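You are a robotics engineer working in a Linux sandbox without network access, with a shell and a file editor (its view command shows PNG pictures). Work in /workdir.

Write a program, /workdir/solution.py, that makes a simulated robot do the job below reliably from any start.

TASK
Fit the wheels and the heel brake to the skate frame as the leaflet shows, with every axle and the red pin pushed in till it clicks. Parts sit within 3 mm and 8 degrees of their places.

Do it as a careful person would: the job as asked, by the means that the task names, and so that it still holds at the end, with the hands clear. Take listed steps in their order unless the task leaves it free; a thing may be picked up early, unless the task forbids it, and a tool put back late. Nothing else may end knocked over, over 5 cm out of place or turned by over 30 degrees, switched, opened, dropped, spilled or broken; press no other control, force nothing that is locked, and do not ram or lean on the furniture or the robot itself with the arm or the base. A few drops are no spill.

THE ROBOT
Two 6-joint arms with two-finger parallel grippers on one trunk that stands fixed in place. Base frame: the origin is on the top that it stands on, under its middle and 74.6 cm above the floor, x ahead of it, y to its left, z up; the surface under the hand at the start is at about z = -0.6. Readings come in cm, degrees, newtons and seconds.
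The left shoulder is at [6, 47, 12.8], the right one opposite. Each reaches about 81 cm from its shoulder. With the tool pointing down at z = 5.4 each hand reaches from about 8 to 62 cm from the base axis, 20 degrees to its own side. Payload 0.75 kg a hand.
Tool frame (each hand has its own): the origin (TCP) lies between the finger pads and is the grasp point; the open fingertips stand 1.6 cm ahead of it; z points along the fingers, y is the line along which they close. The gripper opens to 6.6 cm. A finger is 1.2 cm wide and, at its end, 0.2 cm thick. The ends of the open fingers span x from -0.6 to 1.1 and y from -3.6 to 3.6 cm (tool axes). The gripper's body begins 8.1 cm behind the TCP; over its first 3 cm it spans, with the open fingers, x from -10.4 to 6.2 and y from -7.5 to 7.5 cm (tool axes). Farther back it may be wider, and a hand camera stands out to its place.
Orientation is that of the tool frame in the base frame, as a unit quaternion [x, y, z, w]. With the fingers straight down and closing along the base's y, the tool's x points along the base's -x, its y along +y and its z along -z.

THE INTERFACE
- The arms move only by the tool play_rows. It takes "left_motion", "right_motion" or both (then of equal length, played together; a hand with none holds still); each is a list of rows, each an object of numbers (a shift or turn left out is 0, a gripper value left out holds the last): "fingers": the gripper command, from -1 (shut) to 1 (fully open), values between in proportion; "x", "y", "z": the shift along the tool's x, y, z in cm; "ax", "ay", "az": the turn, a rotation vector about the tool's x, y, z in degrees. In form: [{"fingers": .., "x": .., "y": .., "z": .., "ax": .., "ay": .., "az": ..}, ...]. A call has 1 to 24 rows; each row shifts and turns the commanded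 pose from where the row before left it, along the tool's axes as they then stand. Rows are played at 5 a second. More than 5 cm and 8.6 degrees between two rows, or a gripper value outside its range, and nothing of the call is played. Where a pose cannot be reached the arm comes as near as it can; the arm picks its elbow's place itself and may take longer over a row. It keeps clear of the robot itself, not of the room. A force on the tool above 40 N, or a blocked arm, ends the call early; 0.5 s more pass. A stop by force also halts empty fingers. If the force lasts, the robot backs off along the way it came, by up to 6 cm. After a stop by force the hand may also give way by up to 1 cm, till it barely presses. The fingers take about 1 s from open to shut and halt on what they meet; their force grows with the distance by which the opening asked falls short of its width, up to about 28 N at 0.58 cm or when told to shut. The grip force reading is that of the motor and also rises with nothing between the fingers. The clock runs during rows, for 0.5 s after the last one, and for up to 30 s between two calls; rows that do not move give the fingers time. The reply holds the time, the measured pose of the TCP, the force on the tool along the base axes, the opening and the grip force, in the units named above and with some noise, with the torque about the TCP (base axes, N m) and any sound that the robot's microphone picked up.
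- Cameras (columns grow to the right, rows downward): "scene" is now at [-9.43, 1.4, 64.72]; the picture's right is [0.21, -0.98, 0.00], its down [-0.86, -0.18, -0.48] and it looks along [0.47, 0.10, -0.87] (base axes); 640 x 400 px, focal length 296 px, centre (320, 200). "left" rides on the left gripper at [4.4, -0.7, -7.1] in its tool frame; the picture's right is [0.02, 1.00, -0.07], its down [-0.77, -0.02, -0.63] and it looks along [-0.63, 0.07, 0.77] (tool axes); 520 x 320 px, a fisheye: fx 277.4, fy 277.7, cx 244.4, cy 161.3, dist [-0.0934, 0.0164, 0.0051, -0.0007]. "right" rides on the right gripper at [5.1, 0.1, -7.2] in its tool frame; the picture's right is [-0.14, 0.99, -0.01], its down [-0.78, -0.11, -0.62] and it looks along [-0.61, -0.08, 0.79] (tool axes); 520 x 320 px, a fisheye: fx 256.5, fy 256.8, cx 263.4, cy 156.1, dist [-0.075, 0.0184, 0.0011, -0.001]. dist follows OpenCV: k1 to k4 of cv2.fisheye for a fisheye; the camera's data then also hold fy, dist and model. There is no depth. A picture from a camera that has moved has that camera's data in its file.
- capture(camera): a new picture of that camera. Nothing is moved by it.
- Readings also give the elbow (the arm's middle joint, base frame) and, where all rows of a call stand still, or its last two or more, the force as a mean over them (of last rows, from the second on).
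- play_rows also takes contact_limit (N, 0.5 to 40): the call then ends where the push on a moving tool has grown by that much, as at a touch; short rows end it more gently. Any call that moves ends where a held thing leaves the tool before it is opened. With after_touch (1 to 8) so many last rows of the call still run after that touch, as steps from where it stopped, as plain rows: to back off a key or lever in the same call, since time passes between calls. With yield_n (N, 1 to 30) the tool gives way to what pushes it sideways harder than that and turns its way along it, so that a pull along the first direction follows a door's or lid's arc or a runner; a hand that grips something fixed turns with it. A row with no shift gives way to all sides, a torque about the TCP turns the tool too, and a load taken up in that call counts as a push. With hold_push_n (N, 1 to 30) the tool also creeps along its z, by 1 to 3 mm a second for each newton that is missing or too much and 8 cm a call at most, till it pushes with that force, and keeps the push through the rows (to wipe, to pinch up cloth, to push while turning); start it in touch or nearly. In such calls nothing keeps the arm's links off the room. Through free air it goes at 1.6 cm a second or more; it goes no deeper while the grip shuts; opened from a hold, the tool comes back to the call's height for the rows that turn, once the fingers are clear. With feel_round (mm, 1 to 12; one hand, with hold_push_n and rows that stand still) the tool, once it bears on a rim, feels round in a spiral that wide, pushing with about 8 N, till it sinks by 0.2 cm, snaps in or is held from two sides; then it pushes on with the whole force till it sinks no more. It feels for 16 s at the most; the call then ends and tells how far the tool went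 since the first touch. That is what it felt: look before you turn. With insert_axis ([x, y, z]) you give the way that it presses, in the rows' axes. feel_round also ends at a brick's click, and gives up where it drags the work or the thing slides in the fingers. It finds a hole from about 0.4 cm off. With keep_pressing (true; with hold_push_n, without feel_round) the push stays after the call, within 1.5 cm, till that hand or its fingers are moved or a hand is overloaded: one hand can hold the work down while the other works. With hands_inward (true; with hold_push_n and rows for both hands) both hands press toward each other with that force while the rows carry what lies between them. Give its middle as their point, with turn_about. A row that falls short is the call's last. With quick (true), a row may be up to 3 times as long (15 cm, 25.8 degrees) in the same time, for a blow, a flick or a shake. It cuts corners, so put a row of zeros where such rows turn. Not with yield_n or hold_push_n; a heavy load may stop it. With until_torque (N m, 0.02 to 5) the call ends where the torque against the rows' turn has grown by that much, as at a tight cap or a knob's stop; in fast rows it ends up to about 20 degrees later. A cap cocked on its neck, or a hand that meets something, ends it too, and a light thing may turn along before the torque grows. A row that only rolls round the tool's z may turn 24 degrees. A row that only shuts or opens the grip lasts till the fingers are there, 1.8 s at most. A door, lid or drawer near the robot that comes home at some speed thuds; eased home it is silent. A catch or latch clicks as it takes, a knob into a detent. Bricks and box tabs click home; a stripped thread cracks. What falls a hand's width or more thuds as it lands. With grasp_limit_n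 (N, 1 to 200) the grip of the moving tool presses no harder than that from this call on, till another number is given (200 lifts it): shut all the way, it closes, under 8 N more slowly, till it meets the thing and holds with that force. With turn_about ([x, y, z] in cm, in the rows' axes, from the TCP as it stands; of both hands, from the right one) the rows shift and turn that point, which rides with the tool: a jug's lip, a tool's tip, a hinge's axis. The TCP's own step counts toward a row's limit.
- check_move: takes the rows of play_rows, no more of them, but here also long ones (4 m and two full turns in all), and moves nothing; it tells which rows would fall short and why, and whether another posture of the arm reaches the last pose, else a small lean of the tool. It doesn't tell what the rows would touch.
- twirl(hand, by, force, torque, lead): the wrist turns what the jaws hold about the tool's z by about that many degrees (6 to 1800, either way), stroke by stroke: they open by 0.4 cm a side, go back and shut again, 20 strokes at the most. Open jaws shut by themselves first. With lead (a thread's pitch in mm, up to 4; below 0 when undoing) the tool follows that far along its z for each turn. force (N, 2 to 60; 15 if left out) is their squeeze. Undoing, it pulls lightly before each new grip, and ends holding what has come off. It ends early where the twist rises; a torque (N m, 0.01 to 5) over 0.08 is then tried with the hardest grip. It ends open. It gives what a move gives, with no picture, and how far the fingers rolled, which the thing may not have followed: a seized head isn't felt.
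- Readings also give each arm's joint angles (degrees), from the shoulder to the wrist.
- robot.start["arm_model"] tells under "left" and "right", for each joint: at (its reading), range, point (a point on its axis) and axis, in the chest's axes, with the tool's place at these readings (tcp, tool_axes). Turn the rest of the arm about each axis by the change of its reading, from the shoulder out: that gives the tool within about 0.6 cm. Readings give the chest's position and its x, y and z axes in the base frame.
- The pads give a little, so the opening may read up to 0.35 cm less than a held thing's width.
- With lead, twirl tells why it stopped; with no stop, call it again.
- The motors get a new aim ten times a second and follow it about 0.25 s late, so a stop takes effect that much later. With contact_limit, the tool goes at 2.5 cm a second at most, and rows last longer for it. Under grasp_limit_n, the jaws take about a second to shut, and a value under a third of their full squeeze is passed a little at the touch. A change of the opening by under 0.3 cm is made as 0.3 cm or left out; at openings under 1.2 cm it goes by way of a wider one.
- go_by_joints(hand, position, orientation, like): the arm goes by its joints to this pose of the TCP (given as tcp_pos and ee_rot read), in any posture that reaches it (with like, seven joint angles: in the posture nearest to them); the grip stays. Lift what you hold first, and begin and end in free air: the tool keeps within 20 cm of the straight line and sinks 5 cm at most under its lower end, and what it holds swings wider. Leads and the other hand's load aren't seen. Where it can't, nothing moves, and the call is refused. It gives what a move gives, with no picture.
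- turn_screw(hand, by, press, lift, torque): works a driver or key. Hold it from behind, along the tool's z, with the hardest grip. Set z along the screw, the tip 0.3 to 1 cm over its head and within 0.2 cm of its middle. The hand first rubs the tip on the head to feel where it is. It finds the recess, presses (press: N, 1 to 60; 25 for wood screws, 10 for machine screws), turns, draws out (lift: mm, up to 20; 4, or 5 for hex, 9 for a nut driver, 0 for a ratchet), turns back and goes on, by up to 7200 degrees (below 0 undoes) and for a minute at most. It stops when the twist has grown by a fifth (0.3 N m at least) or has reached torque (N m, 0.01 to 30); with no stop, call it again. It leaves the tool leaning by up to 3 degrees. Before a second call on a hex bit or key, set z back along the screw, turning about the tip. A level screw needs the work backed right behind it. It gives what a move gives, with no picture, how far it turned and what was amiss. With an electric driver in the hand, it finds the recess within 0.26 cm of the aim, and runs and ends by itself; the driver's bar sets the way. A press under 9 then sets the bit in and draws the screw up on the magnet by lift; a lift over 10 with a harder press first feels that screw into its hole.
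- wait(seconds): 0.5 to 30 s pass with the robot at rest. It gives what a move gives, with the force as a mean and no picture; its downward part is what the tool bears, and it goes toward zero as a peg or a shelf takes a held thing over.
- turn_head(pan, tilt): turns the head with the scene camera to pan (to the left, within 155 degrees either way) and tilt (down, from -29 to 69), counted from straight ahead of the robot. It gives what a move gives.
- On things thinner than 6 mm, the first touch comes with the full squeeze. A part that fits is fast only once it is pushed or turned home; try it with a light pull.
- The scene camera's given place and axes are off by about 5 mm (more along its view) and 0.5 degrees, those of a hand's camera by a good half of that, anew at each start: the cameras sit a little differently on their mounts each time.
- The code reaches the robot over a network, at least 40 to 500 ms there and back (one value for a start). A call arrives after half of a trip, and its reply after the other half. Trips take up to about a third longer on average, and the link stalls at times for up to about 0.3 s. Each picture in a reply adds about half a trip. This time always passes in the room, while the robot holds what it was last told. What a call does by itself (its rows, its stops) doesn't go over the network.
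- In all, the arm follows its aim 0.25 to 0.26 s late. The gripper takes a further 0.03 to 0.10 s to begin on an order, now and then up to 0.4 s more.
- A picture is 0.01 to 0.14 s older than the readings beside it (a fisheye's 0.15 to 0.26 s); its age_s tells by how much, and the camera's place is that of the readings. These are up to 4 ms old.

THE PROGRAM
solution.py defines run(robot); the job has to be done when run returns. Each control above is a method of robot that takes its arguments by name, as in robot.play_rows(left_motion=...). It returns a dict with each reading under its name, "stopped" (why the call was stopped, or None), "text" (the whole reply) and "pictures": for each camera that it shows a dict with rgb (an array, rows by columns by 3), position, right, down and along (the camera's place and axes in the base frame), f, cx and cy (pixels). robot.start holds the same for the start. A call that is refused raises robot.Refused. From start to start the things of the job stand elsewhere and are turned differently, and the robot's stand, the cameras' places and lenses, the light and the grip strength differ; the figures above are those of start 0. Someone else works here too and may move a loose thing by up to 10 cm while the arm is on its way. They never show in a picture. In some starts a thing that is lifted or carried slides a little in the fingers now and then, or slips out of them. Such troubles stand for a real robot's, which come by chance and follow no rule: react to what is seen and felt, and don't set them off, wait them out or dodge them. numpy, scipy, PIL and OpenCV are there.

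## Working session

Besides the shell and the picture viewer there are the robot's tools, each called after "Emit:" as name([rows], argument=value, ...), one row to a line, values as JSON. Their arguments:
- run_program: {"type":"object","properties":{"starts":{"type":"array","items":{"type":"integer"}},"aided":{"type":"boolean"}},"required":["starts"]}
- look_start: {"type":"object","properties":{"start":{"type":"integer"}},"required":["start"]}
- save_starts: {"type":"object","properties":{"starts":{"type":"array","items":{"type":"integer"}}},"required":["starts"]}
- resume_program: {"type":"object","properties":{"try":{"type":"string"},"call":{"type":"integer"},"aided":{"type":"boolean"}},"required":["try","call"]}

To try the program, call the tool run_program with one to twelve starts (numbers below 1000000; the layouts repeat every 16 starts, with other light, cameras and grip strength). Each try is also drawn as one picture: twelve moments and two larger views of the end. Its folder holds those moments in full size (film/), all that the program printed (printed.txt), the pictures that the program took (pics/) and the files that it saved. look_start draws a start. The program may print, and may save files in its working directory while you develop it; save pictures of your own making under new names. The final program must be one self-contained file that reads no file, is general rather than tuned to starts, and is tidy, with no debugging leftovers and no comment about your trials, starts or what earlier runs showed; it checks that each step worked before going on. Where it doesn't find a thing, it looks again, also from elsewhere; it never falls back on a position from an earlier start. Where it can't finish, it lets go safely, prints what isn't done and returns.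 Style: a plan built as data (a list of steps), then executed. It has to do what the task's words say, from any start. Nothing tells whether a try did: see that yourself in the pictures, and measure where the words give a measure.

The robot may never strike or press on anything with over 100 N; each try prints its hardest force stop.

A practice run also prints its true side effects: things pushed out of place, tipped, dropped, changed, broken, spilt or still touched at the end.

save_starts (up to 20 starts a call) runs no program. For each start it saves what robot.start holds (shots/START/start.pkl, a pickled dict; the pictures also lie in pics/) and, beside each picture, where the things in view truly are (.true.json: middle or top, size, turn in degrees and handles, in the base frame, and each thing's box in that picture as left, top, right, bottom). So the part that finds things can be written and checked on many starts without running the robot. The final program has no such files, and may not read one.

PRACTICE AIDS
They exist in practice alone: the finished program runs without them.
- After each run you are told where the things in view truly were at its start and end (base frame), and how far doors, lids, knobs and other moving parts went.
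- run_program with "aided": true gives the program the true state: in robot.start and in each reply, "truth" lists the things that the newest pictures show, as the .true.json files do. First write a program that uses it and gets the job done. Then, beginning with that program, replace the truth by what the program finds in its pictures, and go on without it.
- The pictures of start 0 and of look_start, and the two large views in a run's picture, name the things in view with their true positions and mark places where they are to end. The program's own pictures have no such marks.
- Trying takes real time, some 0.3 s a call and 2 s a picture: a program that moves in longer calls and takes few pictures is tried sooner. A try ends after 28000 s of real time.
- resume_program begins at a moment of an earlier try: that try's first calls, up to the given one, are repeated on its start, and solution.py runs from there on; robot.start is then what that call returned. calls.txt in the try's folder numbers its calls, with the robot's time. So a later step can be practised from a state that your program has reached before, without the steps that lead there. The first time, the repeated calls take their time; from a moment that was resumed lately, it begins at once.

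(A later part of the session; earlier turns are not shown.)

```bash
cd /workdir && cat src/i_job.py
```

```text
# ---------------------------------------------------------------- the job

class Step:
    """One line of the leaflet: which part goes where on which thing, and the steps whose parts it has to pass through."""

    def __init__(self, part, where, onto, seat, through=()):
        self.part, self.where, self.onto, self.seat, self.through = part, where, onto, seat, through

    def __str__(self):
        return f"{self.part} {self.where}"


def make_plan():
    hub = {number: shift(0, y, AXLE_HEIGHT) for number, y in enumerate(AXLE_PLACES, 1)}
    wheels = {number: Step(f"{colour} wheel", f"into place {number}", "skate frame", hub[number])
              for number, colour in ((4, "white"), (3, "orange"), (2, "orange"), (1, "white"))}
    axles = [Step("gold axle", f"through wheel {number}", "skate frame", hub[number] @ shift(-FRAME_SIDE * X), [wheels[number]])
             for number in (1, 2, 3)]
    holder = Step("brake holder", "onto the heel", "skate frame", HOLDER_SEAT)
    heel_axle = Step("black axle", "through the holder and wheel 4", "skate frame", hub[4] @ shift(-HOLDER_SIDE * X),
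                     [wheels[4], holder])
    pad = Step("brake pad", "into the holder", "brake holder", shift(POCKET_FLOOR * Z))
    pin = Step("red pin", "through the holder and the pad", "brake holder", shift(-HOLDER_SIDE, 0, PIN_HEIGHT), [pad])
    return [*wheels.values(), *axles, holder, heel_axle, pad, pin]


class Hold:
    """One arm's grip on a part, with the target that it brings the part to and what the job costs from there."""

    HOVER = shift(1.5, 0, -6.5)
    LIFT = shift(4 * Z)
    CLEAR = shift(-3 * Z)
    GAP_TO_LEAVE = 0.8

    def __init__(self, bench, part, room, grip):
        self.bench, self.part, self.room, self.arm, self.grip = bench, part, room, room.arm, grip
        self.tools = np.array(part.twins) @ grip.pose
        self.cost, self.tries_left = np.inf, 0
        self.place = self.origin = self.target = None

    def handiest(self, frame, gap, poses):
        """The least cost of the tool's poses on the part, and which one has it."""
        self.room.gap = self.grip.width + gap
        return min(((self.room.cost(poses(frame @ tool)), tool) for tool in self.tools), key=itemgetter(0))

    def aim(self, cost, target, back):
        """Changes to this target if that costs less. The part comes to it from where the shift `back` leads."""
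        if cost + 1 < self.cost:
            extra, place = self.handiest(target, self.GAP_TO_LEAVE, lambda tool: [tool, back @ tool, tool @ self.CLEAR])
            if cost + extra < self.cost:
                self.cost, self.target, self.place = cost + extra, target, place

    def pick(self, frame):
        return self.handiest(frame, self.grip.spare, lambda tool: [tool, tool @ self.HOVER, self.LIFT @ tool])

    def cost_from(self, frame):
        return self.cost + self.grip.cost + self.pick(frame)[0] if self.cost < np.inf else np.inf

    def grasp(self):
        bench, arm, part = self.bench, self.arm, self.part
        _, pick = self.pick(part.pose)
        bench.withdraw(arm)
        arm.set_gap(self.grip.width + self.grip.spare)
        bench.go(arm, part.pose @ pick @ self.HOVER)
        for back, within in ((2.8, 0.2), (0, 0.12), (0, 0.1)):
            before = part.pose
            bench.locate(part, arm.look())
            change = difference(part.pose, before)
            if norm(change[:3]) > 0.4 + 0.5 * back or norm(change[3:]) > 10:
                raise Trouble(f"the {part.name} has moved")
            arm.settle(part.pose @ pick @ shift(-back * Z), within)
        if self.grip.sink is not None:
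            arm.bear_on(part.pose @ pick, (part.pose @ pick @ inv(self.grip.pose))[:3, :3] @ self.grip.sink)
        slip = difference(inv(arm.pose) @ part.pose @ pick, SAME) * [1, 0, 1, 0, 1, 0]
        arm.set_gap(0)
        if abs(arm.gap + 0.15 - self.grip.width) > 0.45:
            part.lose()
            raise arm.mishap(f"the fingers missed the {part.name}")
        bearer, part.bearer, part.local = part.bearer, arm, moved(SAME, slip) @ inv(self.place)
        if isinstance(part, Wheel) and isinstance(bearer, Stand) and bearer.contents:
            self.draw_out(bearer)
        self.origin = arm.pose, part.pose, bearer
        arm.slide(self.LIFT @ arm.pose, 0.6, ORIGIN)
        self.check(arm.look())

    def draw_out(self, rack):
        """Draws the rack a little way by this wheel, if another stands too near the arm's foot to be taken."""
        arm, before = self.arm, self.arm.pose
        nearest = min(((wheel.middle - arm.chain.shoulder) * (X + Y) for wheel in rack.contents), key=norm)
        if norm(nearest) < 15:
            arm.slide(shift(min(16 - norm(nearest), 3) * unit(nearest) + 0.15 * Z) @ before, 0.3, ORIGIN)
            rack.put(shift(difference(arm.pose, before)[:3] * (X + Y)) @ rack.pose)

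    @property
    def empty(self):
        return self.arm.gap < self.grip.width - 0.7

    def check(self, view):
        """Sees how the part sits in the fingers."""
        arm, part = self.arm, self.part
        if self.empty:
            raise Trouble(f"the {part.name} slipped out of the fingers")
        firm, slid = (view.fit(part.shape, part.pose, leeway(arm.pose @ shift(FINGERTIP), *play), self.bench.screen(part))
                      for play in (((0.08, 0.03, 0.08), (0.7, 0.8, 0.7)), ((0.4, 0.03, 0.4), (3, 10, 3))))
        fit = slid if slid.merit > firm.merit + 0.075 + part.steadiness * norm(difference(slid.pose, firm.pose)[3:]) else firm
        if fit.share > 0.45:
            part.put(fit.pose)

    def let_go(self, frame, bearer):
        self.part.put(frame, bearer)
        self.arm.set_gap(self.grip.width + self.GAP_TO_LEAVE)
        self.arm.slide(self.arm.pose @ self.CLEAR, 0.8, ORIGIN)

    def set_down(self, frame, bearer):
        """Lowers the part to a pose, or as near to it as the hand has room for, and lets go."""
        arm, part = self.arm, self.part
        self.bench.go(arm, self.LIFT @ frame @ inv(part.local))
        self.check(arm.look())
        room = self.bench.room(arm, without=part)
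        tools = [shift(height * Z) @ frame @ inv(part.local) for height in np.linspace(0, 2.2, 12)]
        lowest = next((tool for tool in tools if room.clearance(arm.chain.angles(tool)) > 0.1), tools[-1])
        arm.settle(tools[-1], 0.15)
        arm.slide(lowest, 0.2, -Z)
        part.seen_close = False
        self.let_go(frame, bearer)

    def put_back(self):
        """Lays the part down as it lay; if it has turned too far for that, the hand stands as it stood."""
        part, (tool, frame, bearer) = self.part, self.origin
        if self.room.cost([shift(Z) @ frame @ inv(part.local)]) == np.inf:
            frame = part.lying(tool @ part.local, part.height(frame, 0))
        self.set_down(frame, bearer)


class Fitter:
    """Carries out one step of the plan."""

    TRIES = 9
    TOLERANCE = (0.3, 8)
    STOPOVER_COST = 30
    PINCHABLE = 0.3

    def __init__(self, bench, step, earlier):
        self.bench, self.step, self.earlier = bench, step, earlier
        self.base = next(thing for thing in bench.things if thing.name == step.onto)
        self.parts = [part for part in bench.parts if part.name == step.part and part.bearer is not self.base]
        self.hold, self.clicks_before = None, np.inf

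    @property
    def part(self):
        return self.parts[0]

    @property
    def held(self):
        return isinstance(self.part.bearer, Arm)

    @property
    def clicked(self):
        return self.bench.link.clicks > self.clicks_before

    @property
    def seated(self):
        return all(self.misfit() < self.TOLERANCE)

    @property
    def askew(self):
        return angle_between(self.part.pose[:3, :3] @ self.part.way, self.way) > 4

    @property
    def way(self):
        return self.seat()[:3, :3] @ self.part.way

    def seat(self, distance=0):
        """The part's pose at this distance before its seat."""
        return self.base.pose @ self.step.seat @ shift(-distance * self.part.way)

    def goal(self, distance):
        return self.seat(distance) @ inv(self.part.local)

    def outstanding(self):
        return difference(self.seat(), self.part.pose)[:3] @ self.way

    def misfit(self):
        """How far the part is from its seat, in cm and in degrees."""
        middle = shift(self.part.shape.middle)
        misses = [difference(self.part.pose @ twin @ middle, self.seat() @ middle) for twin in self.part.twins]
        return norm(np.reshape(misses, (-1, 2, 3)), axis=2).min(axis=0)

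    def stopovers(self):
        """Where the part can be laid down for a new grip: a cost, the pose to let go at, the pose that it rests in."""
        bench, part = self.bench, self.part
        spots = grid(range(14, 50, 3), range(-36, 37, 3), bench.level + 1)
        spots = spots[(bench.others(part) + bench.body).distance(spots) > 2 * part.shape.size]
        spots = spots[np.argsort(norm(spots - self.seat()[:3, 3], axis=1))]
        for spot, posture, yaw in itertools.product(spots[distinct(spots, 12, 5)], part.postures, range(0, 360, 45)):
            rest = part.lying(standing(spot, yaw) @ posture @ shift(-part.shape.middle), bench.level)
            yield carry(rest, part.shape.middle)[2] - bench.level, rest, rest
        if isinstance(part, Wheel):
            rivals = join(other.shape.bulk().at(other.pose) for other in bench.parts if other.found and other is not part)
            for nest, height in itertools.product(part.nest_poses(), (0.3, 1.9, 2.3)):
                if rivals.distance(carry(nest, part.shape.skin[0])).min() > 0.1:
                    yield 2 * height, shift(height * Z) @ nest, nest

    def choose(self):
        """The first hold of the handiest way to the seat, searched backwards from there over the stopovers."""
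        rooms = [(part, self.bench.room(arm, without=part)) for part in self.parts for arm in self.bench.arms]
        holds = [Hold(self.bench, part, room, grip) for part, room in rooms for grip in part.grips]
        for hold in holds:
            hold.aim(0, self.seat(), shift(-self.part.free[0] * self.way))
        for stops in range(1, 5):
            cost, best = min(((hold.cost_from(hold.part.pose), hold) for hold in holds), key=itemgetter(0))
            if cost < (stops + 0.5) * self.STOPOVER_COST:
                return best
            targets = [(self.STOPOVER_COST + extra + min(hold.cost_from(rest) for hold in holds if hold.part is self.part), target)
                       for extra, target, rest in self.stopovers()]
            for (cost, target), hold in itertools.product(sorted(targets, key=itemgetter(0)), holds):
                hold.aim(cost, target, Hold.LIFT)
        self.part.unit.seen_close = False
        raise Trouble(f"no hand can take the {self.part.name} to its place")

    def fetch(self):
        """Takes the part up; where no grip suits the seat too, it is first laid down better."""
        for _ in range(5):
            if not self.part.unit.seen_close:
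                self.bench.seek(self.part.unit)
            if self.seated:
                return self.part.put(self.part.pose, self.base)
            self.hold = hold = self.choose()
            self.parts, hold.tries_left = [hold.part], 2 if np.allclose(hold.target, self.seat()) else 0
            hold.grasp()
            if hold.tries_left:
                return
            hold.set_down(hold.target, self.bench.calibration)
        raise Trouble(f"the {self.part.name} doesn't come to lie handily")

    def watch(self):
        view = self.hold.arm.look()
        self.bench.see_frame(self.hold.arm, view)
        if self.base is not self.bench.frame:
            self.bench.refit(self.base, view, 0.04, 0.25)
        self.hold.check(view)

    def feel_round(self, reach):
        """Circles outward and back, bearing lightly on what is in the way."""
        arm = self.hold.arm
        middle = self.goal(self.outstanding() - 0.1)
        across = np.linalg.svd([self.way])[2][1:]
        radii = reach * np.interp(np.arange(44), (0, 24, 38, 43), (0.2, 1, 0.5, 0))
        phases = np.radians(40) * np.arange(44)
        offsets = (radii * [np.cos(phases), np.sin(phases)]).T @ across
        arm.follow([arm.chain.angles(shift(offset) @ middle) for offset in offsets], 1.5 * self.way)

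    def enter(self):
        """Brings the part to the mouth of its seat; where it lands beside that, it is aimed anew against the miss."""
        arm, part, aim = self.hold.arm, self.part, ORIGIN
        for _ in range(4):
            arm.settle(self.goal(part.free[1]), 0.07, self.way)
            arm.slide(shift(aim) @ self.goal(part.tight[0]), 0.25, ORIGIN)
            self.watch()
            miss = difference(self.seat(self.outstanding()), part.pose)[:3]
            if self.outstanding() < part.tight[0] + 0.35 or norm(miss) < 0.13:
                return
            aim = 0.7 * aim + 0.5 * miss

    def advance(self, distance):
        """Moves the part on through a tight place, feeling for it where the part sits up."""
        attempts = [(0, 0), (0, 1.5), (0.12, 1.5), (0, 3), (0.22, 1.5), (0.32, 1.5), (0.45, 3)]
        while self.outstanding() > distance + 0.25 or self.askew:
            if not attempts:
                raise self.hold.arm.mishap(f"the {self.part.name} doesn't go in")
            reach, force = attempts.pop(0)
            if self.askew:
                self.enter()
            if reach:
                self.feel_round(reach)
            self.hold.arm.slide(self.goal(distance), 0.25, force * self.way)
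            self.watch()

    def push(self, arm, home, short, hardest):
        """Pushes the tool towards a pose till it is that short of it or the part clicks; harder where it stalls."""
        force, left, lasting = 0, difference(home, arm.pose)[:3] @ self.way, arm.strength(home, self.way)
        while left > short and force <= min(hardest, lasting + (13 if left > self.PINCHABLE else 4)) and not self.clicked:
            stride = 0.5 if force < 5 else 0.25
            arm.slide(shift((stride - left) * self.way) @ home, 0.25, min(force, lasting) * self.way)
            if force > lasting + 1 and not self.clicked:
                with suppress(Trouble):
                    arm.surge(self.way, force - lasting)
            before, left = left, difference(home, arm.pose)[:3] @ self.way
            force += 2.5 * (before - left < 0.6 * stride)
        arm.slide(arm.pose, force=ORIGIN)

    def drive_in(self):
        """Pushes a held pin in as hard as the grip allows, and at least so far that it can't tip out again."""
        for reach in (0, 0.12, 0.22):
            if reach:
                self.feel_round(reach)
            self.push(self.hold.arm, self.goal(0), 0.8, 10)
            self.watch()
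            if self.outstanding() < self.part.tight[-1] - 0.35:
                return
        raise self.hold.arm.mishap(f"the {self.part.name} jams")

    def insert(self):
        arm, part = self.hold.arm, self.part
        self.hold.tries_left -= 1
        self.bench.go(arm, self.goal(part.free[0]))
        self.watch()
        arm.settle(self.goal(part.free[1]), 0.15, self.way)
        self.watch()
        self.clicks_before = self.bench.link.clicks
        self.enter()
        for distance in part.tight:
            self.advance(distance)
        if part.clicks:
            self.drive_in()
        self.hold.let_go(self.seat(self.outstanding() * part.clicks), self.base)
        self.inspect(arm)

    def bare_hand(self, tools, gap, approach):
        """The arm that is better placed to bear on the pin, and the handiest of these tool poses for it."""
        options = []
        for arm in self.bench.arms:
            room = self.bench.room(arm, gap, self.part)
            for tool in tools:
                poses = [self.seat() @ approach(tool), self.seat() @ tool]
                options.append((room.cost(poses) - min(arm.strength(poses[1], self.way), 30), arm, tool))
        cost, arm, tool = min(options, key=itemgetter(0))
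        if cost == np.inf:
            raise Trouble(f"no hand can bear on the {self.part.name}")
        return arm, tool

    def press_home(self):
        """Presses on a pin's head with shut fingers."""
        bench, out = self.bench, self.outstanding()
        arm, press = self.bare_hand(self.part.presses, 0, lambda tool: shift(-(out + 1.5) * X) @ tool)
        bench.go(arm, self.seat(out + 1.5) @ press)
        bench.see_frame(arm, arm.look())
        arm.set_gap(0)
        arm.settle(self.seat(out + 0.5) @ press, 0.15, self.way)
        with suppress(Trouble):
            self.push(arm, self.seat() @ press, -0.5, 30)
        arm.slide(self.seat(out + 1.5) @ press, 0.6, ORIGIN)
        self.inspect(arm)

    def pinch_home(self):
        """Squeezes a pin's head towards the far wall, as the fingers are stronger than an arm that reaches across.

        A head that they feel flush with the near wall is past its click.
        """
        bench, above = self.bench, shift(-5 * Z)
        arm, pinch = self.bare_hand(self.part.pinches, Arm.WIDEST, lambda tool: tool @ above)
        arm.set_gap(arm.WIDEST)
        bench.go(arm, self.seat() @ pinch @ above)
        for within in (0.15, 0.07):
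            bench.see_frame(arm, arm.look())
            arm.settle(self.seat(0.08) @ pinch @ shift(-1.1 * Z), within, Z)
        for _ in range(2):
            arm.slide(self.seat(0.08) @ pinch, 0.25, ORIGIN)
        arm.set_gap(0)
        if -0.2 < arm.gap - HEAD_LENGTH + 2 * self.step.seat[0, 3] < 0.03:
            self.clicks_before = -np.inf
        arm.set_gap(arm.WIDEST)
        arm.slide(arm.pose @ above, 0.8, ORIGIN)
        self.inspect(arm)

    def inspect(self, arm):
        """Sees how the part sits once the hand is clear of it: from there, else from elsewhere."""
        bench, part, seen = self.bench, self.part, False
        bench.withdraw(arm)
        arm.open()
        for sight in (None, (0.5, 0, -1), (1, 0.7, -1.5), (1, -0.7, -1.5)):
            view = bench.look_at(part, part.middle, [bench.frame.pose[:3, :3] @ sight]) if sight else arm.look()
            bench.see_frame(view.arm, view)
            guesses = [self.seat(distance) for distance in np.arange(0, 3.3, 0.4)] if part.clicks else None
            seen |= bench.refit(part, view, (0.2, 0.12, 0.12) if part.clicks else 0.2, 2, guesses)
            if seen and (self.seated or part.clicks and not self.clicked):
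                return
        if not seen and self.clicked:
            part.put(self.seat())
        elif not seen:
            part.lose()
            raise Trouble(f"the {part.name} is not in its place")

    def verify(self):
        if self.part.clicks and not (self.clicked and self.seated):
            self.clicks_before = self.bench.link.clicks
            raise Trouble(f"the {self.part.name} hasn't clicked home")
        if not self.seated:
            self.part.put(self.part.pose, self.bench.calibration)
            self.part.seen_close = True
            raise Trouble(f"the {self.part.name} doesn't sit right")

    def back_off(self):
        """Brings the hand at work out into free air, with the part if it still holds it."""
        bench = self.bench
        if self.held and self.hold.empty:
            self.part.lose()
        for arm in bench.arms:
            with suppress(Trouble):
                if self.part.bearer is arm:
                    if self.misfit()[0] < self.part.free[1]:
                        arm.slide(self.goal(self.part.free[0]), 0.4, ORIGIN)
                elif not arm.parked:
                    arm.set_gap(arm.gap + Hold.GAP_TO_LEAVE)
                    arm.slide(arm.pose @ Hold.CLEAR, 0.8, ORIGIN)

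    def give_up(self):
        if self.held:
            with suppress(Trouble):
                self.hold.put_back()

    def make_sure(self):
        """Looks at the fitted part again, and fits it anew if it has shifted."""
        with suppress(Trouble):
            self.inspect(self.bench.look_at(self.part, self.part.middle).arm)
        self.carry_out()

    def carry_out(self):
        """Goes on from wherever the part is, till it sits."""
        for tries_left in reversed(range(self.TRIES)):
            try:
                if self.held and not self.hold.tries_left:
                    self.hold.put_back()
                    for fitter in self.earlier:
                        fitter.make_sure()
                if not self.held and self.part.bearer is not self.base:
                    self.fetch()
                if self.held:
                    self.insert()
                if self.part.clicks and not self.clicked:
                    self.press_home()
                    if not self.clicked and self.outstanding() < self.PINCHABLE:
                        self.pinch_home()
                return self.verify()
            except Trouble as trouble:
                self.back_off()
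                if isinstance(trouble, Hopeless) or not tries_left:
                    self.give_up()
                    raise
                print(f"{self.step}: {trouble}; trying again")


def run(robot):
    bench, plan, done = Bench(robot), make_plan(), {}
    try:
        bench.survey()
        for arm in reversed(bench.arms):
            bench.calibrate(arm)
        for step in plan:
            fitter = Fitter(bench, step, [done[earlier] for earlier in step.through])
            fitter.carry_out()
            done[step] = fitter
            print("Done:", step)
    except Trouble as trouble:
        print(f"Stopped: {trouble}. Not done:", "; ".join(str(step) for step in plan if step not in done))
    for arm in bench.arms:
        with suppress(Trouble):
            bench.park(arm)
```

```bash
cd /workdir && cat src/f_arm.py
```

```text
# ---------------------------------------------------------------- the arms

class Trouble(Exception):
    """Something did not go as it should."""


class Hopeless(Trouble):
    """Trying again would not help."""


class Link:
    """Passes calls on to the robot, and counts the clicks that it hears."""

    def __init__(self, robot):
        self.robot, self.start, self.clicks = robot, robot.start, 0
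        self.arms = [Arm(self, side) for side in ("left", "right")]

    def call(self, control, **arguments):
        try:
            reply = getattr(self.robot, control)(**arguments)
        except self.robot.Refused as refusal:
            raise Trouble(f"the robot refused: {refusal}") from refusal
        self.clicks += any(sound in reply["text"] for sound in ("snap", "click")) - ("pop" in reply["text"])
        return reply

    def view(self, camera):
        return View(self.call("capture", camera=camera)["pictures"][camera])


class Chain:
    """An arm's links. Its angles: waist, upper arm's lean, elbow, forearm roll, wrist bend, wrist roll."""

    AXES = (Z, Y, Y, Z, Y, Z)
    LOWEST = np.array([-125, -50, 20, -140, 16, -168])
    HIGHEST = np.array([125, 78, 158, 140, 121, 168])

    def __init__(self, model, chest):
        corners = np.array([model["point"][1], model["point"][3], model["point"][5], model["tcp"]])
        self.shoulder = corners[0] + chest
        self.upper, self.fore, self.hand = norm(np.diff(corners, axis=0), axis=1)

    def frames(self, angles):
        """The frame before each joint, and last the tool's."""
        frames = [shift(self.shoulder)]
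        for axis, angle, length in zip(self.AXES, angles, (0, self.upper, self.fore, 0, 0, self.hand)):
            frames.append(frames[-1] @ turn(axis * angle) @ shift(Z * length))
        return frames

    def tool(self, angles):
        return self.frames(angles)[-1]

    def twists(self, angles):
        """The hand's twist for a degree of each joint."""
        return np.vstack([leeway(joint, 0, axis) for joint, axis in zip(self.frames(angles), self.AXES)])

    def levers(self, angles):
        """How far the tool point goes for a radian of each joint."""
        slide, spin = np.hsplit(np.degrees(self.twists(angles)), 2)
        return slide + np.cross(spin, self.tool(angles)[:3, 3])

    def dip(self, elbow):
        """The angle from the upper arm down to the wrist, seen from the shoulder; all in radians."""
        return np.arctan2(self.fore * np.sin(elbow), self.upper + self.fore * np.cos(elbow))

    def angles(self, tool):
        """The angles for a tool pose; beyond its reach the arm points there, stretched."""
        wrist = carry(tool, -self.hand * Z) - self.shoulder
        elbow = np.arccos(np.clip((wrist @ wrist - self.upper ** 2 - self.fore ** 2) / (2 * self.upper * self.fore), -1, 1))
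        lean = np.arctan2(norm(wrist[:2]), wrist[2]) - self.dip(elbow)
        waist = heading(wrist)
        rest = (turn(Z * waist) @ turn(Y * np.degrees(lean + elbow))).T @ tool
        wrist_angles = (np.arctan2(rest[1, 2], rest[0, 2]), np.arccos(np.clip(rest[2, 2], -1, 1)),
                        np.arctan2(rest[2, 1], -rest[2, 0]))
        return np.r_[waist, np.degrees([lean, elbow, *wrist_angles])]

    def margin(self, angles):
        """How many degrees are left to the joints' ends; the wrist also has to keep off the waist's axis."""
        _, lean, elbow = np.radians(angles).T[:3]
        outward = np.degrees(lean + self.dip(elbow)).min()
        return min(np.minimum(angles - self.LOWEST, self.HIGHEST - angles).min(), 3 * (outward - 4))

    def standoff(self, angles, gap):
        """How far the hand is from the zone round the arm's own foot, which the robot won't enter."""
        hand = np.array([(0, side * y, z, radius) for side in (-1, 1)
                         for y, z, radius in ((gap / 2, 0, 3.6), (gap / 2, -4.6, 5.5), (1.9, -14, 10))])
        points = carry(self.tool(angles), hand[:, :3]) - self.shoulder
        beyond = np.maximum([norm(points[:, :2], axis=1) - 9, points[:, 2] + 5.5], 0)
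        return (norm(beyond, axis=0) - hand[:, 3]).min()


class Arm:
    """Moves one arm, making up for the offsets, the friction and the softness of its joints."""

    SLACK = np.array([0.25, 0.4, 0.35, 0.22, 0.2, 0.22])
    STIFFNESS = np.array([120, 350, 330, 140, 250, 13])
    CLOSE_ENOUGH = np.array([0.03, 0.03, 0.04, 0.35, 0.35, 0.35])
    WIDEST = 6.6
    LONGEST_LAG = 5.2

    def __init__(self, link, side):
        self.link, self.side = link, side
        self.chain = Chain(link.start["arm_model"][side], link.start["chest position"])
        self.home = np.array([12 if side == "left" else 2, -18, 102, 0, 96, 0])
        self.offsets, self.sag, self.push = np.zeros((3, 6))
        self.slack, self.mishaps = self.SLACK, []
        self.command = self.note(link.start)
        self.bracket = self.mount = inv(self.command) @ camera_pose(link.start["pictures"][side])

    @property
    def angles(self):
        return self.read + self.offsets

    @property
    def pose(self):
        return self.chain.tool(self.angles)

    @property
    def parked(self):
        return np.abs(self.angles - self.home).max() < 10

    @property
    def pressed(self):
        return norm(self.force) > 18

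    def balls(self, angles, gap):
        """Middles and radii of balls that stand for the hand and the forearm."""
        frames = self.chain.frames(angles)
        hand = [(x, side * (gap / 2 + y), 1.68 - back, 0) for side in (-1, 1) for back in (0, 0.7, 1.5, 2.5, 4, 5.7)
                for x in (-0.21 - 0.37 * back, 0.79 + 0.21 * back) for y in (0.1 * back, 0.19 + 0.44 * back)]
        hand += [(-0.5, y, -10, 2.7) for y in (-5.4, -2.7, 0, 2.7, 5.4)]
        hand = np.array(hand + [(0, 0, -14, 4), (-8, 0, -10.5, 2.8), (-5, 0, -13, 2.5), (*self.mount[:3, 3], 2)])
        forearm = np.linspace(frames[2][:3, 3], frames[3][:3, 3], 5)
        return np.vstack([carry(frames[-1], hand[:, :3]), forearm]), np.r_[hand[:, 3], [4] * 5]

    def strength(self, tool, way):
        """The hardest lasting push along a way that the joints' lag allows."""
        return self.LONGEST_LAG / np.abs(self.chain.levers(self.chain.angles(tool)) @ way / self.STIFFNESS).max()

    def note(self, reply):
        tool = pose(Rotation.from_quat(reply[self.side + "_ee_rot"]).as_matrix(), reply[self.side + "_tcp_pos"])
        self.read = self.chain.angles(tool)
        self.gap, self.force = reply[self.side + "_finger_gap"], np.array(reply[self.side + "_force"])
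        return tool

    def look(self):
        view = self.link.view(self.side)
        self.read = self.chain.angles(view.pose @ inv(self.bracket))
        view.arm, view.pose = self, self.pose @ self.mount
        return view

    def play(self, rows, **options):
        reply = self.link.call("play_rows", **{self.side + "_motion": rows}, **options)
        self.note(reply)
        if reply["stopped"] or "as far as" in reply["text"] or "now the measured" in reply["text"]:
            for arm in self.link.arms if reply["stopped"] else [self]:
                arm.command, arm.push = arm.note(reply), np.zeros(6)
            raise self.mishap(reply["stopped"] or f"the {self.side} arm fell short")

    def mishap(self, what):
        """A trouble that makes the present posture less liked."""
        self.mishaps.append(self.angles)
        return Trouble(what.split(" (the readings")[0])

    def order(self, postures, **options):
        """Plays one row for each set of joint angles."""
        command, rows = self.command, []
        for angles in postures:
            step = difference(inv(command) @ self.chain.tool(angles), SAME).round(2)
            command = command @ moved(SAME, step)
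            rows.append(dict(zip(("x", "y", "z", "ax", "ay", "az"), step.tolist())))
        self.play(rows, **options)
        self.command = command

    def send(self, path):
        """Commands a series of joint angles, and gives the arm time to come to rest."""
        postures = []
        for before, after in zip([self.chain.angles(self.command), *path], path):
            step = difference(self.chain.tool(after), self.chain.tool(before))
            pieces = int(max(norm(step[:3]) / 4.4, norm(step[3:]) / 7.8)) + 1
            postures.extend(np.linspace(before, after, pieces + 1)[1:])
        postures += [path[-1]] * 2
        for first in range(0, len(postures), 24):
            self.order(postures[first:first + 24])

    def surge(self, way, extra):
        """Adds to the push for a moment; for more than the motors can add, it takes a short run-up."""
        steady, give = self.chain.angles(self.command), self.chain.levers(self.angles) @ way / self.STIFFNESS
        run_up = [steady - self.push - (extra - 3) * give] * 3 if extra > 6.5 else []
        self.order(run_up + [steady + min(extra, 5.5) * give] * 2 + [steady] * 3, quick=True)

    def follow(self, path, force=None):
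        """Leads each joint by what its friction takes, and by what a push with that force takes.

        With no force given the hand is in free air, and where it comes to rest tells the joints' sag and slack.
        """
        push = np.zeros(6) if force is None else self.chain.levers(path[-1]) @ force / self.STIFFNESS
        pushes = np.linspace(self.push, push, int(np.abs(push - self.push).max() / 0.8) + 2)[1:]
        path = [*path] + [path[-1]] * (len(pushes) - len(path))
        lead = np.clip(self.chain.angles(self.command) - self.push - self.read - self.sag, -self.slack, self.slack)
        way, orders = np.zeros(6), []
        for row, (before, after) in enumerate(zip([self.angles, *path], path)):
            way = np.where(np.abs(after - before) > 1e-6, np.sign(after - before), way)
            lead = np.where(way, way * self.slack, 0.7 * lead)
            orders.append(after - self.offsets + self.sag + lead + pushes[min(row, len(pushes) - 1)])
        self.push = push
        far = np.abs(path[-1] - self.angles).max() > 5
        self.send(orders)
        if force is None and not self.pressed:
            miss = np.clip(path[-1] - self.angles, -0.8, 0.8) * np.abs(way)
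            self.sag = self.sag + (0.75 if far else 0.5) * miss
            self.slack = np.clip(self.slack + (0.05 if far else 0.2) * miss * way, 0.4 * self.SLACK, 2.5 * self.SLACK)

    def paced(self, corners, speed):
        """Joint angles row by row along a path, easing in and out."""
        corners = np.array(corners)
        marks = np.r_[0, np.cumsum(self.lengths(corners) + 1e-9)]
        strides = np.array([0.1])
        while strides.sum() < marks[-1]:
            rows = np.arange(len(strides) + 1)
            strides = np.minimum(np.minimum(0.8 * (rows + 1), 0.1 * (rows[::-1] + 1) ** 2), speed)
        places = np.cumsum(strides) * marks[-1] / strides.sum()
        return np.transpose([np.interp(places, marks, joint) for joint in corners.T])

    def lengths(self, path):
        """How long each piece of a path is, turns counted in."""
        tools = [self.chain.tool(angles) for angles in path]
        steps = np.array([difference(after, before) for before, after in zip(tools, tools[1:])])
        return np.max([norm(steps[:, :3], axis=1), 0.55 * norm(steps[:, 3:], axis=1),
                       0.4 * np.abs(np.diff(path, axis=0)).max(axis=1)], axis=0)

    def line(self, goal):
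        """The joint angles along a straight way; joints that are as good as there stay put."""
        tool = self.pose
        step = difference(goal, tool)
        parts = np.linspace(0, 1, int(norm(step[:3])) + 2)
        path = np.array([self.chain.angles(moved(tool, part * step)) for part in parts])
        if min(map(self.chain.margin, path)) < min(-3, self.chain.margin(path[0]) - 0.5):
            raise Trouble(f"the {self.side} arm doesn't reach that far")
        if norm(step[:3]) > 0.6:
            return path
        change, levers = path[-1] - path[0], self.chain.levers(path[-1])
        spared = change[3:] * (np.abs(change) < self.CLOSE_ENOUGH)[3:]
        change += np.r_[np.linalg.solve(levers[:3].T, spared @ levers[3:]), -spared]
        return [path[0], path[0] + change * (np.abs(change) >= self.CLOSE_ENOUGH)]

    def slide(self, goal, speed=1.2, force=None):
        self.follow(self.paced(self.line(goal), speed), force)

    def settle(self, goal, within, loose=ORIGIN):
        """Goes to a pose in free air and corrects till it is there; a miss along `loose` counts less."""
        for attempt in range(7):
            miss, askew = np.split(difference(goal, self.pose), 2)
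            if max(norm(miss - 0.6 * (miss @ loose) * loose), norm(askew) / 10) < within + 0.008 * attempt:
                return
            self.slide(goal)
            if self.pressed:
                return

    def bear_on(self, start, way):
        """Goes on from a pose by small steps till the tool rests on something."""
        for depth in (0.25, 0.4, 0.55, 0.75, 1.0):
            goal = shift(depth * way) @ start
            self.slide(goal, 0.2, ORIGIN)
            if difference(goal, self.pose)[:3] @ way > 0.4 or self.force @ way < -8:
                return

    def set_gap(self, gap):
        self.play([{"fingers": float(np.interp(gap, (0, self.WIDEST), (-1, 1)))}, {}, {}])

    def open(self):
        if self.gap < self.WIDEST - 0.3:
            self.set_gap(self.WIDEST)
```

```bash
cd /workdir && cat dev/hook.py; cat dev/t.sh dev/s.sh; cat runs/042_start300/printed.txt runs/042_start301/printed.txt
```

```text
# ======== dev only: tracing
import pickle as _pk, time as _tm, sys as _sys, os as _os, traceback as _tb
np.set_printoptions(precision=2,suppress=True,linewidth=200)
_S=dict(n=0,truth=[],bench=None,t=0,depth=0,pic=0,F={},step=-1,fitter=None); _FITS=[]; _SIGHT=[]; _OUT=open('trace.txt','w')
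_START=int(_os.getcwd().split('start')[-1].split('_')[0]) if 'start' in _os.getcwd() else 0
_DROPS={}; _RND=np.random.default_rng(_START)
def _f(v): return ' '.join('%.2f'%x for x in np.ravel(v))
def _tr(*a): print('%4d'%_S['n'],' '*_S['depth'],*a,file=_OUT,flush=True)
def _plain(sh): return sh.samples,[(s.corners,s.planes,s.colours) for s in sh.solids]
class _Robot:
    def __init__(s,r): s._r=r; s.start=r.start; s.Refused=r.Refused
    def __getattr__(s,name):
        def call(**kw):
            try: r=getattr(s._r,name)(**kw)
            except Exception as e: _tr('REFUSED',name,e); raise
            _S['n']+=1; _S['t']=r.get('time_s',_S['t'])
            if name=='capture': _S['truth']=r.get('truth',[]); _S['pic']+=1
            if 'left_force' in r: _S['F']={h:r.get(h+'_mean force',r[h+'_force']) for h in('left','right')}; _S['G']={h:r[h+'_gripper_force'] for h in('left','right')}
            odd=[l for l in r['text'].split('\n') if not l.startswith(('time_s','left_','right_','chest','head pan','left joints','right joints','truth','stops so far'))]
            if odd and (name!='capture' or 'heard' in r['text']) and odd!=['every row is in reach']: _tr('  !!',' | '.join(odd)[:400])
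            return r
        return call
def _true(part,frame=None):
    frame=part.pose if frame is None else frame; c=carry(frame,part.shape.middle)
    T=[t for t in _S['truth'] if t['name']==part.name]
    if not T or not _S['bench'].frame.found: return ''
    t=min(T,key=lambda t:norm(c-t['centre'])); F=_S['bench'].frame.pose
    return 'est-true %s yaw %.1f tilt %s/%.0f'%(_f((c-t['centre'])@F[:3,:3]),(heading(frame[:,0])-t['yaw'])%180-90,t['tilt'],angle_between(frame[:3,0],Z))
def _wrap(cls,name,after=None,before=None):
    f=getattr(cls,name,None)
    if f is None: return
    bound=hasattr(f,'__func__'); f=f.__func__ if bound else f
    def g(s,*a,**k):
        if before: _tr(name,before(s,*a,**k))
        _S['depth']+=1
        try: r=f(s,*a,**k)
        except Trouble as e:
            if not hasattr(e,'told'): e.told=1; _tr('TROUBLE',str(e)[:150])
            raise
        finally: _S['depth']-=1
        if after:
            t=after(s,r,*a,**k)
            if t: _tr(name+':',t)
        return r
    setattr(cls,name,classmethod(g) if bound else g)
_fit=View.fit
def _fit2(s,shape,guess,twists,screen=Shape(),**k):
    r=_fit(s,shape,guess,twists,screen,**k); who=_sys._getframe(1).f_code.co_name
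    if who!='judge':
        _FITS.append(dict(pic=_S['pic'],who=who,cam=s.pose,shape=_plain(shape),guess=guess,twists=twists,screen=_plain(screen.bulk()),pose=r.pose,share=r.share))
        _tr('fit#%d'%(len(_FITS)-1),who,'share %.2f seen %d mix %.1f'%(r.share,r.seen,norm(r.mix) if r.mix is not None else -1),'col %.2f'%s.coloured(shape,r.pose,screen) if who=='refit' else '')
    return r
View.fit=_fit2
def _state(h):
    s=_S['fitter']; d=difference(inv(s.seat())@h.part.pose,SAME); e=difference(h.part.local@h.place@shift(FINGERTIP),shift(FINGERTIP))
    return 'at %s | hand %s gap %.2f %s'%(_f(d),_f(e),h.arm.gap,_true(h.part))
def _sight(lo,r):
    s,t,v=_S['bench'],lo.thing,lo.view
    _FITS.append(dict(pic=_S['pic'],who='sight '+t.name,cam=v.pose,shape=_plain(t.whole()),screen=_plain(s.screen(t).bulk()),pose=r[0][1] if r else SAME,share=r[0][0] if r else 0,truth=_S['truth'],fallen=t.fallen,index=s.things.index(t),
        world=[(x.pose if x.found else None,s.things.index(x.bearer) if x.bearer in s.things else -1) for x in s.things],arms=[(a.angles,a.gap,a.mount) for a in s.arms]))
    return '#%d %s %s %s'%(len(_FITS)-1,t.name,_f([x[0] for x in r[:4]]),r and 'at %s up %s %s'%(_f(r[0][1][:3,3]),_f(r[0][1][2,:3]),_true(t,r[0][1])))
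_wrap(Arm,'slide',lambda s,r,goal,speed=1,force=None:None if force is None else 'miss %s force %.0f read %s'%(_f(difference(s.pose,goal)[:3]@_S['bench'].frame.pose[:3,:3]),norm(force),s and _S['F'][s.side]))
_wrap(Arm,'surge',lambda s,r,w,f:'+%.0f read %s'%(f,_S['F'][s.side]))
_wrap(Arm,'settle',lambda s,r,goal,*a:'miss %s'%_f(difference(s.pose,goal)))
_wrap(Arm,'set_gap',lambda s,r,g,**k:'%.2f -> %.2f (%.0f N)'%(g,s.gap,_S['G'][s.side]) if g==0 else None)
_wrap(Bench,'travel',lambda s,r,arm,goal,*a:'%s q %s at %s'%(arm.side,arm.angles.round().astype(int),arm.pose[:3,3].round(1)))
_wrap(Lookout,'sightings',_sight)
_wrap(Lookout,'agreed',lambda s,r,*a:'%.2f %s %s'%(r.score,r.flat,_true(s.thing,r.pose)) if r.score>1 else '')
_wrap(Bench,'seek',lambda s,r,t:'%s at %s up %s %s'%(t.name,_f(t.middle),_f(t.pose[2,:3]),_true(t)))
_wrap(Bench,'locate',lambda s,r,t,v,*a:'%s %s %s'%(t.name,_f(t.pose[:3,3]),_true(t)))
_wrap(Bench,'calibrate',lambda s,r,a:'%s %s frame %s'%(a.side,_f(s.calibration.state[s.calibration.blocks[a][::2]]),_f(s.frame.pose[:3,3])))
_wrap(Fitter,'choose',lambda c,s,*a,**k:'cost %.0f %s %s tilt pick %.0f place %.0f width %.1f to %s up %s'%(s.cost_from(s.part.pose),s.arm.side,s.part.pose[:3,3].round(1),angle_between((s.part.pose@s.pick(s.part.pose)[1])[:3,2],-Z),angle_between((s.target@s.place)[:3,2],-Z),s.grip.width,s.target[:3,3].round(1),s.target[2,:3].round(1)) if s else 'none')
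_wrap(Hold,'check',lambda s,r,*a,**k:_state(s))
for _c,_n in [(Fitter,n) for n in ('enter','advance','feel_round','press_home','pinch_home','back_off','give_up','hand_over')]+[(Hold,n) for n in ('grasp','let_go','set_down','draw_out','put_back')]+[(Bench,'seek')]: _wrap(_c,_n,None,lambda s,*a,**k:str([x for x in a if np.isscalar(x)]))
_wrap(Fitter,'push',lambda s,r,arm,home,*a:'left %.2f strength %.0f'%(difference(home,arm.pose)[:3]@s.way,arm.strength(home,s.way)))
_wrap(Fitter,'inspect',lambda s,r,*a,**k:'at %s %s'%(_f(difference(inv(s.seat())@s.part.pose,SAME)),_true(s.part)))
def _begin(s):
    _S['fitter']=s; _S['step']+=1; return '======== %s t=%.0f cpu=%.0f'%(s.step,_S['t'],_tm.process_time())
_wrap(Fitter,'carry_out',None,_begin)
_follow=Arm.follow
def _follow2(s,path,force=None):
    """practice drops: opens the fingers somewhere along a carry"""
    if _DROPS.get(_S['step'],0)>0 and _S['bench'].load(s) and _sys._getframe(1).f_code.co_name=='travel' and len(path)>6:
        _DROPS[_S['step']]-=1; k=int(_RND.uniform(0.05,0.8)*min(len(path),22)); play=s.play
        def dropping(rows,**o):
            del s.play; rows=rows[:k+5]; rows[k]=dict(rows[k],fingers=1); _tr('FORCED DROP row',k,'of',len(path))
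            c=s.command
            for r in rows: c=c@moved(SAME,np.array([r[x] for x in ('x','y','z','ax','ay','az')]))
            play(rows); s.command=c; s.set_gap(0); raise Trouble('forced drop')
        s.play=dropping
    _follow(s,path,force)
Arm.follow=_follow2
_order=Arm.order
def _order2(s,postures,**k):
    try: _order(s,postures,**k)
    except Trouble as e:
        if 'short' in str(e): _tr('ROWS',' '.join(str(np.round(p).astype(int)) for p in postures[:10]),'now',s.read.round())
        raise
Arm.order=_order2
_init=Bench.__init__
def _init2(s,r): _S['bench']=s; _init(s,r)
Bench.__init__=_init2
_run=run
def run(robot):
    try: _run(_Robot(robot))
    except Exception: _tr(_tb.format_exc()); raise
    finally:
        _pk.dump(_FITS,open('fits.pkl','wb')); _tr('END t=%.0f cpu=%.0f'%(_S['t'],_tm.process_time()))
#!/bin/sh
# t.sh RUN from to [exclude-regex] : trace lines by call number
awk -v a=$2 -v b=$3 '$1>=a && $1<=b' /workdir/runs/$1/trace.txt | grep -Ev "${4:-fit#|settle|back_off|seek |grasp |advance|let_go}" | sed 's/  */ /g; s/est-true/E/; s/read \[/[/' | cut -c1-${5:-165}
#!/bin/sh
# s.sh RUN 'step text' from to [exclude] : trace lines relative to a step's first call
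n=$(grep "==== $2" /workdir/runs/$1/trace.txt | head -1 | awk '{print $1}'); /workdir/dev/t.sh $1 $((n+$3)) $((n+$4)) "$5"
Done: white wheel into place 4
Done: orange wheel into place 3
Done: orange wheel into place 2
Done: white wheel into place 1
Done: gold axle through wheel 1
gold axle through wheel 2: the gold axle doesn't go in; trying again
gold axle through wheel 2: the gold axle doesn't go in; trying again
Done: gold axle through wheel 2
Done: gold axle through wheel 3
Done: brake holder onto the heel
Done: black axle through the holder and wheel 4
Done: brake pad into the holder
Done: red pin through the holder and the pad
Done: white wheel into place 4
Done: orange wheel into place 3
Done: orange wheel into place 2
Done: white wheel into place 1
Done: gold axle through wheel 1
Done: gold axle through wheel 2
Done: gold axle through wheel 3
Done: brake holder onto the heel
Done: black axle through the holder and wheel 4
Done: brake pad into the holder
red pin through the holder and the pad: the red pin hasn't clicked home; trying again
Done: red pin through the holder and the pad
```

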